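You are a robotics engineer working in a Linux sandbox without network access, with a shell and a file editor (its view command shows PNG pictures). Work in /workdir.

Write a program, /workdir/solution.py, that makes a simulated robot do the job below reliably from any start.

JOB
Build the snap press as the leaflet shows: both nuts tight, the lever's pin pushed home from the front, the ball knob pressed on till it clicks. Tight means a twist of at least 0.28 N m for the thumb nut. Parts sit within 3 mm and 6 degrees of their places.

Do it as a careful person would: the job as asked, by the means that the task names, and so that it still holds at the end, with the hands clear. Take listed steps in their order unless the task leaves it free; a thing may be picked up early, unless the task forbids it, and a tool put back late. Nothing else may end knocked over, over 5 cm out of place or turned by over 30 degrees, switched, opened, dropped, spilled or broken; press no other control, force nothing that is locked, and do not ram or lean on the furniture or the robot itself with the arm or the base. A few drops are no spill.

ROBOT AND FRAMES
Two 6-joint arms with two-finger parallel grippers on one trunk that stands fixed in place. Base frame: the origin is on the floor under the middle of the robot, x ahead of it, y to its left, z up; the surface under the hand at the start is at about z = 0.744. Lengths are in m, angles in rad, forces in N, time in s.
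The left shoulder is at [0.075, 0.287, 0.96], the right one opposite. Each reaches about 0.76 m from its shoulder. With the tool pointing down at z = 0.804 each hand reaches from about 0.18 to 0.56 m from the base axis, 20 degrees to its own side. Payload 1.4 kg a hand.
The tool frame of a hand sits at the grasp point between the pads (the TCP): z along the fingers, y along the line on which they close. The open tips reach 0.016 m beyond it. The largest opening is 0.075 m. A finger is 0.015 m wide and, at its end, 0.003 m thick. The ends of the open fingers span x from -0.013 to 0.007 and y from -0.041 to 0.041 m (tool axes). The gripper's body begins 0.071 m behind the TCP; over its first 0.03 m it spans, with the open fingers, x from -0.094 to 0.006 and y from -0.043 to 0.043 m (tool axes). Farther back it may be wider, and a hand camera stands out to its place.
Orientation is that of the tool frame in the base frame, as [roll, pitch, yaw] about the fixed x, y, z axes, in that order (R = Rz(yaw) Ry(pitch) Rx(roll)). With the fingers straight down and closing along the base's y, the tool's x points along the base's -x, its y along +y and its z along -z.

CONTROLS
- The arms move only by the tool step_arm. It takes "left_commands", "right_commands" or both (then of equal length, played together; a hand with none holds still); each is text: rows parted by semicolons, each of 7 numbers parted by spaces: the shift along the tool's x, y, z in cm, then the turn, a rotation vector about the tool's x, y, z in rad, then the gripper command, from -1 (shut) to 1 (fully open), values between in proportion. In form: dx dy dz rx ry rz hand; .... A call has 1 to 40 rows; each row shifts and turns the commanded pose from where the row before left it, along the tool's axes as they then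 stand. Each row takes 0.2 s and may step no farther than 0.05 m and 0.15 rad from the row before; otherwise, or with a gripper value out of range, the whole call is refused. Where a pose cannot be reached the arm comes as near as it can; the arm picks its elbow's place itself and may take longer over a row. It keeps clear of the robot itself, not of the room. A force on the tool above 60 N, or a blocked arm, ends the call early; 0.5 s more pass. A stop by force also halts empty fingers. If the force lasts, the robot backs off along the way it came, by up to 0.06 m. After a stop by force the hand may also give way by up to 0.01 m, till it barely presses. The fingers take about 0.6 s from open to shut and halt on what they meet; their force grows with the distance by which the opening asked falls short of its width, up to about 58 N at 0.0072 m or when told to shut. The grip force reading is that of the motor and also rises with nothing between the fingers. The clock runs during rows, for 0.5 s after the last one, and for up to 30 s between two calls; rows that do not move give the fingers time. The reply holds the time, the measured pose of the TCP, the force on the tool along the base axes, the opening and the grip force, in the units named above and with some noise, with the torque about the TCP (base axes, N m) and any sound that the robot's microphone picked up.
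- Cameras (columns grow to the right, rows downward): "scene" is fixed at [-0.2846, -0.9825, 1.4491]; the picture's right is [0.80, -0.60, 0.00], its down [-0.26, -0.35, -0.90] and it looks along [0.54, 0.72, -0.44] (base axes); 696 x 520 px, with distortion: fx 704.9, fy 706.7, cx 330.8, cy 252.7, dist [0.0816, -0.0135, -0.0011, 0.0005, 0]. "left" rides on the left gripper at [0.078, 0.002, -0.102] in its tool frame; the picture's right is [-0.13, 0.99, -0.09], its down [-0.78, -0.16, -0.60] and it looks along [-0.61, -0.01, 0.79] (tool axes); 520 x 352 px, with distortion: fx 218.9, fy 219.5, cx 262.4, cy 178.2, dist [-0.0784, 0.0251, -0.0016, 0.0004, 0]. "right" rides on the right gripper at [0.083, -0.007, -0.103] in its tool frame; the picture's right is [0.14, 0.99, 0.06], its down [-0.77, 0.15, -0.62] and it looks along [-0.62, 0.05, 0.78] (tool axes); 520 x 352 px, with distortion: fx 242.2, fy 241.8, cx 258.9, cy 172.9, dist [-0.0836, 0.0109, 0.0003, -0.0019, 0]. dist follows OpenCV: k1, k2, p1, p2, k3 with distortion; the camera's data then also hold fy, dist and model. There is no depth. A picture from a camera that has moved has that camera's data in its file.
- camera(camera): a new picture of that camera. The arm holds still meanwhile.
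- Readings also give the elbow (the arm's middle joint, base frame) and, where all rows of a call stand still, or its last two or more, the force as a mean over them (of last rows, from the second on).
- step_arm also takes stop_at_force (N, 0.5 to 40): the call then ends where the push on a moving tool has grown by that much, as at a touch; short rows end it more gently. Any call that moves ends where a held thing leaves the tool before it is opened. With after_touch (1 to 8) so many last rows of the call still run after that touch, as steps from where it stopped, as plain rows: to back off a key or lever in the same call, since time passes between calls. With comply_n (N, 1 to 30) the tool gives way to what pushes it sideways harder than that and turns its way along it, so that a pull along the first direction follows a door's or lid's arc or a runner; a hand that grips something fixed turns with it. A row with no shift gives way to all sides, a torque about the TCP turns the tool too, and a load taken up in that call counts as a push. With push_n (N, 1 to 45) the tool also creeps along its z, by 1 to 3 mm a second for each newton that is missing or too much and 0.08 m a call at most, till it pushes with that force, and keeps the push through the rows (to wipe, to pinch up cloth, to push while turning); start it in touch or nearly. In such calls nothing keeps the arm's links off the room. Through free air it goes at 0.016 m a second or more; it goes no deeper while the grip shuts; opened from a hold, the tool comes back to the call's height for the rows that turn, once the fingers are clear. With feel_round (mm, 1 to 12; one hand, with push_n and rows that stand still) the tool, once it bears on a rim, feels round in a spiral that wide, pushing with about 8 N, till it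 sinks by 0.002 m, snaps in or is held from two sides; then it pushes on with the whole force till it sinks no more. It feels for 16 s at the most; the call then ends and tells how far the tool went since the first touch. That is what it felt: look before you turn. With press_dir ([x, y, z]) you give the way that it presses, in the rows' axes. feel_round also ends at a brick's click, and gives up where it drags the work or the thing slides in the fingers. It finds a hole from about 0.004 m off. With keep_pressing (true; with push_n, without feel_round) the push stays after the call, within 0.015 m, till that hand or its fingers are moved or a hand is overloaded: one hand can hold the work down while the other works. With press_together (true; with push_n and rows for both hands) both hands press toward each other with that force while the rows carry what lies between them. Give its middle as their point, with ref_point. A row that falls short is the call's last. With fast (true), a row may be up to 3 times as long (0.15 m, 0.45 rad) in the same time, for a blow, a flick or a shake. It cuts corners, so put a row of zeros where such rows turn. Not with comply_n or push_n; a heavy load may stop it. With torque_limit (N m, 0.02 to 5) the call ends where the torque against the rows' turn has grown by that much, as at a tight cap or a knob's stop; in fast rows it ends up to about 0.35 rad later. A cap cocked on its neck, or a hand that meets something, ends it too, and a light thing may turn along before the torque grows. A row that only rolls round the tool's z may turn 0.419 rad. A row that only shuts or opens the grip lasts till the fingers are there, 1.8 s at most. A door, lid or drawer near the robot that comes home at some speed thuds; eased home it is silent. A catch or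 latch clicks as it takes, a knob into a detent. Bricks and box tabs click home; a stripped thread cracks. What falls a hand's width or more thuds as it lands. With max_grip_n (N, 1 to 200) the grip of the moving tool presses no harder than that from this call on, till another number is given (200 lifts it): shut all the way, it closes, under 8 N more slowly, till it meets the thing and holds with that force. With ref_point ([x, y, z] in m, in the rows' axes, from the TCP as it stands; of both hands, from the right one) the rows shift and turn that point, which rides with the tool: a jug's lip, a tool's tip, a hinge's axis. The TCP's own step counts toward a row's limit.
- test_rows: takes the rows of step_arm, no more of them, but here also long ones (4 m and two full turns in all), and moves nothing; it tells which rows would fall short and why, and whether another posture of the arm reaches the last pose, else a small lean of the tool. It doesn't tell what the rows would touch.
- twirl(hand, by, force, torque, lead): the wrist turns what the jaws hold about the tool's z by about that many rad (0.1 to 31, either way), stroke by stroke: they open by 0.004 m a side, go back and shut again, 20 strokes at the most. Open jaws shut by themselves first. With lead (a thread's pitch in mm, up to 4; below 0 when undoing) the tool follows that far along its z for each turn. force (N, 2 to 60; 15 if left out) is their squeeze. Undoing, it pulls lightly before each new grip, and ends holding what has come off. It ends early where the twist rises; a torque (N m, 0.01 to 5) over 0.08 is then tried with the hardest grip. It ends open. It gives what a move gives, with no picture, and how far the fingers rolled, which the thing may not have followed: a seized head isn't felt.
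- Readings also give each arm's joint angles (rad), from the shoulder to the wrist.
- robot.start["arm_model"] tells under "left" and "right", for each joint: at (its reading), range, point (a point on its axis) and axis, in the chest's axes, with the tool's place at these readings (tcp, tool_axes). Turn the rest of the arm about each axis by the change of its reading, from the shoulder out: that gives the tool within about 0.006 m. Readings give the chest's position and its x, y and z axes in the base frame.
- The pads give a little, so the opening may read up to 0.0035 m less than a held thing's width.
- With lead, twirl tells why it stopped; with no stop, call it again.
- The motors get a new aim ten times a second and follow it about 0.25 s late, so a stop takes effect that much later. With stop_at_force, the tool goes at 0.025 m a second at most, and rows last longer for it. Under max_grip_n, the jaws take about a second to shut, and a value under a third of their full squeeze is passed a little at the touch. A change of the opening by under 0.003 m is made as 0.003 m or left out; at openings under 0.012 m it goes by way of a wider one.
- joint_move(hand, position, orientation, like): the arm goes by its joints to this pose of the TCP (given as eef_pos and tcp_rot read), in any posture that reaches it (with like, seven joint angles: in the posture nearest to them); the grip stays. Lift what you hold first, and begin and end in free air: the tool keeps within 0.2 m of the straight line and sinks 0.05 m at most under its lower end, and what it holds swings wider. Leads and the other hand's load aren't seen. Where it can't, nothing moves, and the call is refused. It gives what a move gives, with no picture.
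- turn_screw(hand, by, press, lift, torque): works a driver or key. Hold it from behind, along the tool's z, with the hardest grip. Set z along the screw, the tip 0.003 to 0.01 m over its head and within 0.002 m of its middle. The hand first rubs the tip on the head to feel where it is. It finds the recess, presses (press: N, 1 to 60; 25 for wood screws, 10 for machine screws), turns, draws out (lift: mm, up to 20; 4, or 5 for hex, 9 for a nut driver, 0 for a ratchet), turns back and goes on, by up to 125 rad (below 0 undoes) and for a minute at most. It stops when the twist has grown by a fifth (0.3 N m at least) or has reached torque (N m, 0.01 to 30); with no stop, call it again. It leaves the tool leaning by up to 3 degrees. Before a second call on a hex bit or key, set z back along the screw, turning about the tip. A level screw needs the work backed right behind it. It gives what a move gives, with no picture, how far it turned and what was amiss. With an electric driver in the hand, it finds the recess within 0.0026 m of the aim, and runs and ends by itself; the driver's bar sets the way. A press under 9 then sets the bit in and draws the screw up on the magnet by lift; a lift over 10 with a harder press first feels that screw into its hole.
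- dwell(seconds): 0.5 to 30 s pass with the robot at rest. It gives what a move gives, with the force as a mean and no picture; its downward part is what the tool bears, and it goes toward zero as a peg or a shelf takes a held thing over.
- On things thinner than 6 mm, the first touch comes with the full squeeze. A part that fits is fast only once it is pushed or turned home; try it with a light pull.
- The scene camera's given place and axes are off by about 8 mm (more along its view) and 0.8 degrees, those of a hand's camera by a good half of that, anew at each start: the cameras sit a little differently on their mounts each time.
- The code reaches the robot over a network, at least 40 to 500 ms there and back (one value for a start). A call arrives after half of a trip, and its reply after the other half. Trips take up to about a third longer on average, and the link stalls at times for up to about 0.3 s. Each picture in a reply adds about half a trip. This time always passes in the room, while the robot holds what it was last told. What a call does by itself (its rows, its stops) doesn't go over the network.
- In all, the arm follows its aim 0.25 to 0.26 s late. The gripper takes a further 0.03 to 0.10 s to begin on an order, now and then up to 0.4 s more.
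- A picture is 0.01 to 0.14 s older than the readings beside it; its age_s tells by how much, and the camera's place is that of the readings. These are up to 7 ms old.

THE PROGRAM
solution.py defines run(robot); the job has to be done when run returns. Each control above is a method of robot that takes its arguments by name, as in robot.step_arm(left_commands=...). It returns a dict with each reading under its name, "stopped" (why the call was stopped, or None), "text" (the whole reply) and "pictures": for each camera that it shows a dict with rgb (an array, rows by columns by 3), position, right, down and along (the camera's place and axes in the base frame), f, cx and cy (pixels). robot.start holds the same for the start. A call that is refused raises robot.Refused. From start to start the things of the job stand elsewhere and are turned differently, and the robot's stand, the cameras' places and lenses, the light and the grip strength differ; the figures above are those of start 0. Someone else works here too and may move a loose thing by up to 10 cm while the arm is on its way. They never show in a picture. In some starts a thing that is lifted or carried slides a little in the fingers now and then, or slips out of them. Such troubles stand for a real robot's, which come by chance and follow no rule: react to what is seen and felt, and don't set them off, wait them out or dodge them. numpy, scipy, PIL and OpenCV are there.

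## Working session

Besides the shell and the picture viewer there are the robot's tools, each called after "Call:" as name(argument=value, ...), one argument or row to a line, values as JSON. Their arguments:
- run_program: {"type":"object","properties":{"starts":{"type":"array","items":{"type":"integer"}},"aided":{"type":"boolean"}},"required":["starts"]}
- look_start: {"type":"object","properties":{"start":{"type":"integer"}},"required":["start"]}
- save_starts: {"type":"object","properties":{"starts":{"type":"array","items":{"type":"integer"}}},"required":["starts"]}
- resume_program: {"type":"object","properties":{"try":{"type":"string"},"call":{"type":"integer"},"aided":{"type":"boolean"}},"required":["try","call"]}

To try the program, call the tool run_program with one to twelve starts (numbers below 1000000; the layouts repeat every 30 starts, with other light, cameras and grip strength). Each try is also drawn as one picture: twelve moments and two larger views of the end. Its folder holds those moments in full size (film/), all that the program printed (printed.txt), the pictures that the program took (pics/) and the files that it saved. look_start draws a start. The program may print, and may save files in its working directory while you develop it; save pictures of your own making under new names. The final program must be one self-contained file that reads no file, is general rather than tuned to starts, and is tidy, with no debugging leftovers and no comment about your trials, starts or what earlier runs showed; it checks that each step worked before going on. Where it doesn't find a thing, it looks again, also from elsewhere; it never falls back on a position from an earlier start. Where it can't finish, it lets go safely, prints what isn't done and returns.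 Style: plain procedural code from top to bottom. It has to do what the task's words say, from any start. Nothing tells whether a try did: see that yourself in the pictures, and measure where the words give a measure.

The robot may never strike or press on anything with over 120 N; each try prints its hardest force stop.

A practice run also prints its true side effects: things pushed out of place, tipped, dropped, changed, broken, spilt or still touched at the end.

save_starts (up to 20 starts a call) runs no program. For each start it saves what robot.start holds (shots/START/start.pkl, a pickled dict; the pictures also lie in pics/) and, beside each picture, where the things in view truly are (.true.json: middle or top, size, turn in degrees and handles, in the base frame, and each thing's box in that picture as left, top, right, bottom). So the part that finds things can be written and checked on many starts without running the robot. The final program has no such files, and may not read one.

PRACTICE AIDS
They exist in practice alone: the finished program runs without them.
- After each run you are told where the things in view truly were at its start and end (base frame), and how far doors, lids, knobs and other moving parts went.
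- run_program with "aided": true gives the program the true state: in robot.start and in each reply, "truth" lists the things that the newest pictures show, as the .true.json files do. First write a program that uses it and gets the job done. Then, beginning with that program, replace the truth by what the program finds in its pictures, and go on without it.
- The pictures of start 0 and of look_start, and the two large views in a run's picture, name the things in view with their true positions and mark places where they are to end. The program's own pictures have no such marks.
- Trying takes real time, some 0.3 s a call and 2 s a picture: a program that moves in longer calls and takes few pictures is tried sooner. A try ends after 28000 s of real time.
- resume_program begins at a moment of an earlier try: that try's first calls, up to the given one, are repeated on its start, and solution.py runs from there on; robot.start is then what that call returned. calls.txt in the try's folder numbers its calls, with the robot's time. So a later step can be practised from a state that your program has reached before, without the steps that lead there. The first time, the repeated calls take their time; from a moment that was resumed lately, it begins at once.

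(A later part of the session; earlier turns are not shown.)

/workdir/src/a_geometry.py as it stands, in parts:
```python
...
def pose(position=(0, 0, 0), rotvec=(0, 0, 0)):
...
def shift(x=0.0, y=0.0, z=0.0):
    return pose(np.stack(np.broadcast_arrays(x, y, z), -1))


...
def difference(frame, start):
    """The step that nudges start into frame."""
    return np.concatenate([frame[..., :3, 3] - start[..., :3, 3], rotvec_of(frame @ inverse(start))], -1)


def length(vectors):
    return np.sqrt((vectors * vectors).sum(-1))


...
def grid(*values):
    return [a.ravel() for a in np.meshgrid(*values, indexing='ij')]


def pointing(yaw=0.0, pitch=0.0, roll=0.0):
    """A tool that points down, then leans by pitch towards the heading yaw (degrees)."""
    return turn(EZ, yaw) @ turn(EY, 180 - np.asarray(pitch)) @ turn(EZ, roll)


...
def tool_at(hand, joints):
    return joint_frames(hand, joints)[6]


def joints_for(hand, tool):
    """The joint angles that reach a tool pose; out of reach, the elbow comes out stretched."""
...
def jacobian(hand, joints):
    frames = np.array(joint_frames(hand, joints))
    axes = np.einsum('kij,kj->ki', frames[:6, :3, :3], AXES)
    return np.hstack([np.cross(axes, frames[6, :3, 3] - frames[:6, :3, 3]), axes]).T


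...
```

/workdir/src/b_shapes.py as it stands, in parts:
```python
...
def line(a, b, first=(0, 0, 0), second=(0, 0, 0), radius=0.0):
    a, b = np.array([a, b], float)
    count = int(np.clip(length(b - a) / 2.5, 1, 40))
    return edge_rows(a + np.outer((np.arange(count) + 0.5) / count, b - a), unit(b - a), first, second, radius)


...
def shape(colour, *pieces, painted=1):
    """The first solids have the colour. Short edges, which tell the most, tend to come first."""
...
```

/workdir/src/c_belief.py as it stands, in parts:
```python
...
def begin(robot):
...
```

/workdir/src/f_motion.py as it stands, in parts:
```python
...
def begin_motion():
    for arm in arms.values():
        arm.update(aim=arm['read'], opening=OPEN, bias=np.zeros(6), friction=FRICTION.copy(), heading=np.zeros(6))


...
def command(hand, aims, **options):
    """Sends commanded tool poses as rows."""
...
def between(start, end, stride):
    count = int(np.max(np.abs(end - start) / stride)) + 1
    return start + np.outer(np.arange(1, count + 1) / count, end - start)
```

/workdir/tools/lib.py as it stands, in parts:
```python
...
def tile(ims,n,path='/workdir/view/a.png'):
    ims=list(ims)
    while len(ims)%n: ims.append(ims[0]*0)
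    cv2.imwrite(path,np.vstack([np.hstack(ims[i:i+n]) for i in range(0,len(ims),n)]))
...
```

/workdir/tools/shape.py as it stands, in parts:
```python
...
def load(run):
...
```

```bash
cd /workdir/tools; python - <<'E'
from lib import *
L=pickle.load(open('../runs/013_start5/L.pkl','rb'))
np.set_printoptions(formatter={'float':lambda x:'%5.1f'%x})
for k in list(range(1,20)):
    h,q0,c,q,g=L[k]; print(k,'want',np.clip((g-q0)*1000,-99,99),'got',np.clip((q-q0)*1000,-99,99),'c-q',(c-q)*1000)
E
```

```text
1 want [ -5.8  -7.8  -2.6  -9.9  -7.5  -2.2] got [ -5.3  -3.3  -6.5 -17.4 -14.4  -4.6] c-q [ -6.6 -16.0  -6.2   0.5  -2.7  -3.9]
2 want [ -0.4  -4.5   3.8   7.6   7.0   2.4] got [  0.2  -6.6   5.6  10.0   0.4   4.5] c-q [ -7.2 -13.4   8.3   5.2   8.2   2.2]
3 want [ -0.7   2.0  -1.8  -2.5   6.7  -2.2] got [ -6.6  -0.7  -3.4  -4.7  14.9 -10.0] c-q [ -1.2   6.5  -6.1   0.2  -1.1   2.5]
4 want [  5.9   2.8   1.7   2.4  -8.3   7.9] got [  4.4   0.8  12.8   2.3 -10.9   9.8] c-q [  2.3   8.1  -1.6   6.8  -2.1   4.9]
5 want [ 99.0  73.7 -99.0  99.0 -69.9  99.0] got [ 99.0  75.6 -99.0  99.0 -67.3  99.0] c-q [  1.3   6.6  -5.5   2.5  -4.9   6.4]
6 want [ -0.8  -1.9   6.9  -4.4  -2.6   1.1] got [ -2.9  -4.0  12.4 -10.6   1.7   1.7] c-q [  0.4  -9.5  -1.6   3.7  -8.8   5.7]
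7 want [  2.1   2.2  -5.5   6.2  -4.3  -0.5] got [  2.2   0.0  -0.4   4.5  -8.3   1.3] c-q [  2.5  10.1 -14.6   8.3  -4.2  -1.3]
8 want [ -0.0   2.1  -5.1   1.8   3.9  -1.8] got [ -0.0   1.3  -3.9   1.5   0.8  -3.6] c-q [  1.3  10.6 -15.0   8.3   3.2   0.7]
9 want [ -0.0   0.8  -1.1   0.3   3.1   1.8] got [  0.2   4.0 -12.5   7.3   1.0   1.9] c-q [  1.1   7.3  -3.5  -1.0   4.9   5.6]
10 want [-42.7 -69.9  99.0 -99.0  22.0 -37.7] got [-37.8 -68.4  99.0 -99.0  20.4 -28.5] c-q [ -4.9 -12.2   8.0  -7.8   6.2  -8.7]
11 want [ -4.8  -1.5   6.1  -6.7   1.7  -9.2] got [ -3.6  -0.9   7.5  -4.7   1.8 -10.1] c-q [ -5.4 -12.5   5.7  -8.8   5.8  -6.4]
12 want [ -1.2  -0.6  -1.5  -2.2  -0.2   0.9] got [ -0.3  -4.2   2.8 -14.6  -0.8   3.2] c-q [ -6.1  -8.7  -6.9   4.2   3.0  -1.2]
13 want [ -0.9   3.7  -4.3  12.6   0.6  -2.3] got [ -2.8   2.3  -3.8  13.1   4.9  -7.9] c-q [ -4.1   9.6  -6.8   4.9   2.0  -2.3]
14 want [  1.9   1.3  -0.5  -0.4  -4.3   5.6] got [  1.5   2.4  -1.5   1.5  -4.7   3.2] c-q [ -0.1   8.3  -5.7  -0.1  -2.5   4.6]
15 want [-65.0  23.3 -46.8  19.2  31.1 -55.4] got [-63.7  23.5 -49.5  21.5  20.4 -51.4] c-q [ -5.4   8.6  -3.2   1.6  13.5  -5.7]
16 want [ -1.2  -0.1   2.6  -2.4  10.8  -3.9] got [ -3.2  -1.3   4.5  -5.8  16.6  -4.6] c-q [ -3.3   0.9   3.3   2.5   5.9  -4.5]
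17 want [  1.9   1.2  -1.9   3.6  -5.9   0.6] got [  0.7   3.6  -5.2   8.6  -0.1  -1.0] c-q [  1.5   7.0  -1.4  -1.2  -5.8   4.1]
18 want [  1.3  -2.4   3.3  -5.1  -5.8   1.7] got [  1.4  -0.8   0.5  -1.4  -7.7   4.7] c-q [  1.2 -11.2   8.2  -5.3  -3.0   0.8]
19 want [ -0.1  -1.6   2.8  -3.7   1.9  -3.0] got [  0.2  -0.3   4.6  -7.3   1.0  -6.0] c-q [ -1.2 -12.3   6.0  -1.0   5.6  -2.4]
```

```bash
cd /workdir/tools; cat > i1.py <<'E'
from lib import *
from scipy.optimize import least_squares
np.set_printoptions(formatter={'float':lambda x:'%5.1f'%x})
D=[]
for s in(2,5):
    L=pickle.load(open('../runs/013_start%d/L.pkl'%s,'rb'))
    for h in HANDS:
        l=[x for x in L if x[0]==h][10:]; D.append((jacobian(h,l[3][3]),np.array([x[2] for x in l]),np.array([x[3] for x in l])))
def sim(J,C,w,lam,tp,tr,least,ticks=2):
    W=np.r_[1,1,1,w,w,w]; A=J*W[:,None]; K=A.T@np.linalg.inv(A@A.T+lam**2*np.eye(6))@A; u=C[0].copy(); out=[]
    for a,b in zip(C,C[1:]):
        o=[]
        for t in np.minimum(np.arange(1,2*ticks+1)/ticks,1):
            c=a+t*(b-a)
            for it in range(60):
                e=J@(c-u)
                if it>=least and length(e[:3])<tp and length(e[3:])<tr: break
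                u=u+K@(c-u)
            o.append(u)
        out.append(o)
    return np.array(out)
def score(*a,show=False):
    tot=[]
    for J,C,Q in D:
        U=sim(J,C,*a); f,b=grid(np.arange(1,13,.5)*.001,np.arange(-4,4.1,.5)*.001); q=np.tile(Q[:-1],(len(f),1,1))
        for t in range(U.shape[1]): q=np.clip(q,U[:,t]-(b+f)[:,None,None],U[:,t]-(b-f)[:,None,None])
        r=np.sqrt(((q-Q[1:])**2).mean(1)); k=r.argmin(0); tot.append(r.min(0))
        if show: print(f[k]*1000,b[k]*1000,r.min(0)*1000)
    return np.mean(tot)*1000
print(score(1,1e-4,1e-6,1e-6,1,show=True))
R=sorted((round(score(w,lam,tp,tr,least),2),w,lam,tp,tr,least) for w in(.03,.1,.3,1) for lam in(.01,.03,.1) for tp in(1e-4,3e-4,1e-3,2e-3) for tr in(.003,.01,.02) for least in(0,1))
print(*R[:8],sep='\n'); score(*R[0][1:],show=True)
E
OMP_NUM_THREADS=1 python i1.py
```

```text
[  2.5   9.5   7.5   6.0   6.5   3.0] [ -0.5  -2.5  -1.5  -0.5   1.0  -0.5] [  1.5   2.6   2.6   2.7   1.5   2.5]
[  3.0  12.5   7.0   4.5   4.0   3.5] [ -2.0  -3.0   1.5  -1.5   1.0  -1.5] [  1.5   2.6   5.1   4.6   2.2   1.4]
[  2.0  12.5  11.0   9.0   4.0   6.5] [  0.0   1.0  -4.0   4.0   0.0   3.5] [  1.2   2.3   5.3   4.0   1.7   3.4]
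[  3.5  11.5   7.5   4.5   4.0   3.0] [ -1.0   0.0  -1.5  -0.5   1.0   0.5] [  1.6   1.8   3.2   3.7   2.9   2.3]
2.681724015194393
(np.float64(2.64), 0.1, 0.01, 0.002, 0.003, 0)
(np.float64(2.64), 0.3, 0.01, 0.002, 0.003, 0)
(np.float64(2.64), 0.3, 0.1, 0.0003, 0.01, 0)
(np.float64(2.64), 1, 0.03, 0.002, 0.003, 0)
(np.float64(2.65), 0.1, 0.01, 0.001, 0.003, 0)
(np.float64(2.65), 0.3, 0.01, 0.001, 0.003, 0)
(np.float64(2.65), 0.3, 0.03, 0.002, 0.003, 0)
(np.float64(2.65), 0.3, 0.1, 0.0003, 0.003, 0)
[  2.5   9.5   6.5   5.0   6.0   3.0] [ -0.5  -2.5  -2.0   0.0   0.5  -0.5] [  1.4   2.6   2.6   2.6   1.5   2.3]
[  3.0  12.0   6.5   4.0   4.5   3.5] [ -2.0  -3.0   1.5  -1.5   1.5  -1.5] [  1.5   2.6   5.0   4.6   2.2   1.4]
[  2.0  11.5  10.5   8.5   4.0   6.5] [  0.0   0.0  -4.0   4.0   0.0   3.0] [  1.2   2.1   5.1   3.8   1.7   3.3]
[  3.5  11.5   7.0   4.5   4.0   3.0] [ -1.0   0.0  -1.5  -0.5   1.0   0.5] [  1.6   1.9   3.2   3.7   2.8   2.3]
```

```bash
cd /workdir; cat > solution.py <<'E'
import sys; sys.path.insert(0,'/workdir/tools')
from lib import *
def run(robot):
    begin(robot); begin_motion(); L={}
    h='right'; a=arms[h]; G=shift(0.45,-0.1,0.93)@pointing(25,28); q=joints_for(h,G)
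    command(h,tool_at(h,between(a['joints'],q,0.08)))
    J=jacobian(h,q); Ji=np.linalg.inv(J); I=np.eye(6)
    for name,d in(('j6',I[5]*.002),('j4',I[3]*.002),('j3',I[2]*.002),('j2',I[1]*.002),('j1',I[0]*.001),('rz',Ji[:,5]*.002),('z',Ji[:,2]*.0007)):
        L[name]=[]
        for k in [*range(0,13),*range(11,-13,-1),*range(-11,1)]:
            command(h,tool_at(h,np.array([q+k*d]))); L[name].append((q+k*d,a['joints'],a['force'],a['torque']))
    pickle.dump((q,L),open('L.pkl','wb'))
E
cat >> tools/lib.py <<'E'
def plot(series,w=520,h=260,title=''):
    im=np.full((h,w,3),255,np.uint8); lo=min(np.min(y) for y,_,_ in series); hi=max(np.max(y) for y,_,_ in series)+1e-9
    cv2.line(im,(0,int(h-10-(0-lo)/(hi-lo)*(h-20))),(w,int(h-10-(0-lo)/(hi-lo)*(h-20))),(220,220,220))
    for y,c,t in series:
        P=np.c_[np.linspace(5,w-5,len(y)),h-10-(np.array(y)-lo)/(hi-lo)*(h-20)].astype(np.int32); cv2.polylines(im,[P],False,[(0,0,255),(0,160,0),(255,0,0),(200,0,200),(0,170,220),(0,0,0)][c],t,cv2.LINE_AA)
    cv2.putText(im,'%s %.1f..%.1f'%(title,lo,hi),(4,12),0,.45,(0,0,0)); return im
E
```

```text
(no output)
```

Call:
run_program(
  starts=[5],
  aided=true,
)

```text
start 5: the program ran to its end; ended at 349 s after 344 calls; force stops 0; side effects: none; picture: runs/014_start5/film.png
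truly, at the start (base frame, m): die table middle [0.73, 0.428, 0.744], turned 178.0 degrees; edge fence middle [0.337, -0.399, 0.75], turned 130.0 degrees; lower die middle [0.516, -0.176, 0.77], turned 54.0 degrees; return spring middle [0.434, -0.167, 0.784], turned -95.0 degrees; return spring middle [0.424, -0.274, 0.784], turned -95.0 degrees; guide bar middle [0.395, 0.351, 0.76], turned 92.0 degrees; ram middle [0.521, -0.287, 0.789], turned -22.0 degrees; press head middle [0.429, 0.157, 0.765], turned -151.0 degrees; press lever middle [0.478, 0.368, 0.762], turned -92.0 degrees; pivot pin middle [0.519, -0.231, 0.765], turned 46.0 degrees; thumb nut middle [0.429, -0.221, 0.766], turned -55.0 degrees; thumb nut middle [0.419, -0.328, 0.766], turned -78.0 degrees; ball knob middle [0.338, -0.164, 0.752], turned -51.0 degrees; tension disc middle [0.382, -0.505, 0.764], turned -39.0 degrees; felt washer middle [0.42, -0.457, 0.764], turned -39.0 degrees; cone spring middle [0.427, -0.541, 0.77], turned -39.0 degrees
truly, at the end (base frame, m): die table middle [0.73, 0.428, 0.744], turned 178.0 degrees; edge fence middle [0.337, -0.399, 0.75], turned 130.0 degrees; lower die middle [0.516, -0.176, 0.77], turned 54.0 degrees; return spring middle [0.434, -0.167, 0.784], turned -95.0 degrees; return spring middle [0.424, -0.274, 0.784], turned -95.0 degrees; guide bar middle [0.395, 0.351, 0.76], turned 92.0 degrees; ram middle [0.521, -0.287, 0.789], turned -22.0 degrees; press head middle [0.429, 0.157, 0.765], turned -151.0 degrees; press lever middle [0.478, 0.368, 0.762], turned -92.0 degrees; pivot pin middle [0.519, -0.231, 0.765], turned 46.0 degrees; thumb nut middle [0.429, -0.221, 0.766], turned -55.0 degrees; thumb nut middle [0.419, -0.328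, 0.766], turned -78.0 degrees; ball knob middle [0.338, -0.164, 0.752], turned -51.0 degrees; pin rack middle [0.519, -0.231, 0.754], turned -87.0 degrees; peg board middle [0.427, -0.248, 0.751], turned -95.0 degrees; leaflet middle [0.696, 0.034, 0.874], turned -93.0 degrees
```

```bash
cd /workdir/tools; python - <<'E'
from lib import *
q,L=pickle.load(open('../runs/014_start5/L.pkl','rb')); ims=[]
for n,l in L.items():
    C=(np.array([x[0] for x in l])-q)*1000; Q=(np.array([x[1] for x in l])-q)*1000
    ims.append(plot([(C[:,j],j,1) for j in range(6)]+[(Q[:,j],j,2) for j in range(6)],title=n,w=450,h=300))
tile(ims,4)
E
```

```text
(no output)
```

View /workdir/view/a.png

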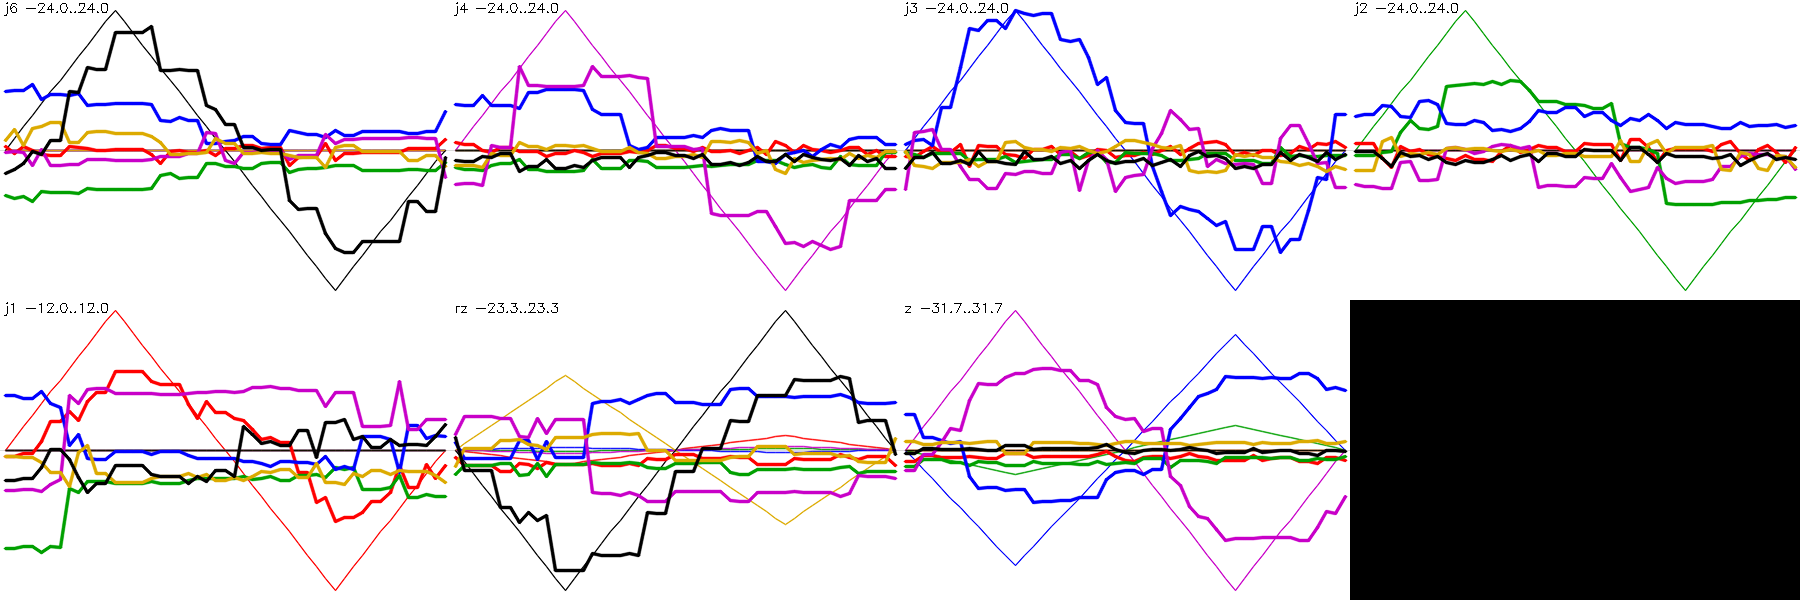

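```bash
cd /workdir/tools; cat > i2.py <<'E'
from lib import *
np.set_printoptions(formatter={'float':lambda x:'%5.2f'%x})
q0,L=pickle.load(open('../runs/014_start5/L.pkl','rb')); h='right'
C=np.array([x[0] for l in L.values() for x in l]); Q=np.array([x[1] for l in L.values() for x in l]); T=tool_at(h,C)
def test(name,T):
    U=joints_for(h,T)[1:]; f,b=grid(np.arange(1,13,.25)*.001,np.arange(-4,4.1,.25)*.001)
    q=np.clip(Q[:-1],U-(b+f)[:,None,None],U-(b-f)[:,None,None]); r=np.sqrt(((q-Q[1:])**2).mean(1)); k=r.argmin(0)
    print(name,f[k]*1000,b[k]*1000,r.min(0)*1000)
R=Rotation.from_matrix(T[:,:3,:3]); test('none    ',T)
for d in(3,4):
    P=T[:,:3,3].round(d)
    for a in(2,3):
        test('eul %d %d '%(d,a),pose(P,Rotation.from_euler('xyz',R.as_euler('xyz').round(a)).as_rotvec()))
        test('rv  %d %d '%(d,a),pose(P,R.as_rotvec().round(a)))
        test('quat %d %d'%(d,a),pose(P,Rotation.from_quat(R.as_quat().round(a)).as_rotvec()))
E
python i2.py
```

```text
none     [ 6.00 12.75 11.75  8.75 11.50  6.75] [-0.50 -1.25 -2.50  1.25 -1.75  0.75] [ 0.91  0.83  1.82  2.26  1.06  1.55]
eul 3 2  [ 6.25 12.75 11.25 12.75 10.25  9.50] [ 0.25 -1.25 -2.50  2.50 -1.00  1.25] [ 0.92  1.06  1.74  2.31  1.06  1.66]
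rv  3 2  [ 6.00 12.75 12.75 12.75 10.00  7.00] [-0.75 -2.50 -4.00  3.00 -1.50  0.75] [ 0.91  0.92  1.88  2.38  1.06  1.66]
quat 3 2 [ 7.25 12.75 12.75 12.75 12.75 12.25] [ 2.25 -1.50 -2.75  0.75 -2.00  3.25] [ 0.91  1.42  2.60  3.75  1.16  1.66]
eul 3 3  [ 6.25 12.75 11.00  9.50 12.00  6.75] [-0.75 -2.50 -3.25  0.25 -1.50  0.50] [ 0.91  0.87  1.82  2.27  1.06  1.51]
rv  3 3  [ 6.00 12.75 11.00  9.50 11.00  6.75] [-0.75 -2.25 -4.00  1.00 -1.25  0.75] [ 0.91  0.88  1.81  2.28  1.06  1.52]
quat 3 3 [ 6.25 12.75 10.50  9.50 10.50  7.00] [-0.50 -2.75 -4.00  1.00 -0.75  0.50] [ 0.91  0.86  1.82  2.30  1.06  1.52]
eul 4 2  [ 6.00 12.75 11.50 12.50 10.25 10.00] [-0.25 -0.75 -1.25  1.75 -1.00  1.75] [ 0.92  0.96  1.75  2.27  1.06  1.69]
rv  4 2  [ 5.50 12.75 12.00 12.75 10.00  7.00] [-0.75 -2.25 -4.00  3.25 -1.50  0.75] [ 0.91  0.88  1.84  2.36  1.06  1.69]
quat 4 2 [ 7.00 12.75 12.75 12.75 12.75 12.00] [ 2.25 -2.00 -3.00  0.50 -2.00  3.50] [ 0.91  1.30  2.69  3.79  1.17  1.68]
eul 4 3  [ 6.00 12.75 11.75  9.50 12.00  6.75] [-0.75 -1.50 -2.00 -0.25 -1.50  0.50] [ 0.91  0.83  1.82  2.26  1.06  1.54]
rv  4 3  [ 6.00 12.75 11.75  9.50 11.00  6.75] [-0.50 -1.25 -2.75  0.50 -1.25  0.75] [ 0.91  0.83  1.82  2.27  1.06  1.55]
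quat 4 3 [ 6.00 12.75 11.75  9.00 10.50  7.25] [-0.75 -1.50 -3.00  1.25 -0.75  0.75] [ 0.91  0.83  1.82  2.28  1.06  1.55]
```

```bash
cd /workdir/tools; cat > i2.py <<'E'
from lib import *
np.set_printoptions(formatter={'float':lambda x:'%5.2f'%x})
q0,L=pickle.load(open('../runs/014_start5/L.pkl','rb')); h='right'
C=np.array([x[0] for l in L.values() for x in l]); Q=np.array([x[1] for l in L.values() for x in l]); T=tool_at(h,C)
W=np.array([np.r_[x[2],x[3]] for l in L.values() for x in l])
D=difference(tool_at(h,Q),T); E=Rotation.from_matrix(T[:,:3,:3]).as_euler('xyz'); Em=Rotation.from_matrix(tool_at(h,Q)[:,:3,:3]).as_euler('xyz')
w=lambda a:((a-E[0]+np.pi)%(2*np.pi)-np.pi)*1000
ims=[]
for k,n in enumerate(L):
    s=slice(49*k,49*k+49)
    ims.append(np.vstack([plot([(w(E)[s,j],j,1) for j in range(3)]+[(w(Em)[s,j],j,2) for j in range(3)],title=n+' rpy',w=450,h=250),plot([(D[s,j]*1000,j,2) for j in range(3)],title='pos err',w=450,h=150)]))
tile(ims,4)
E
python i2.py
```

```text
(no output)
```

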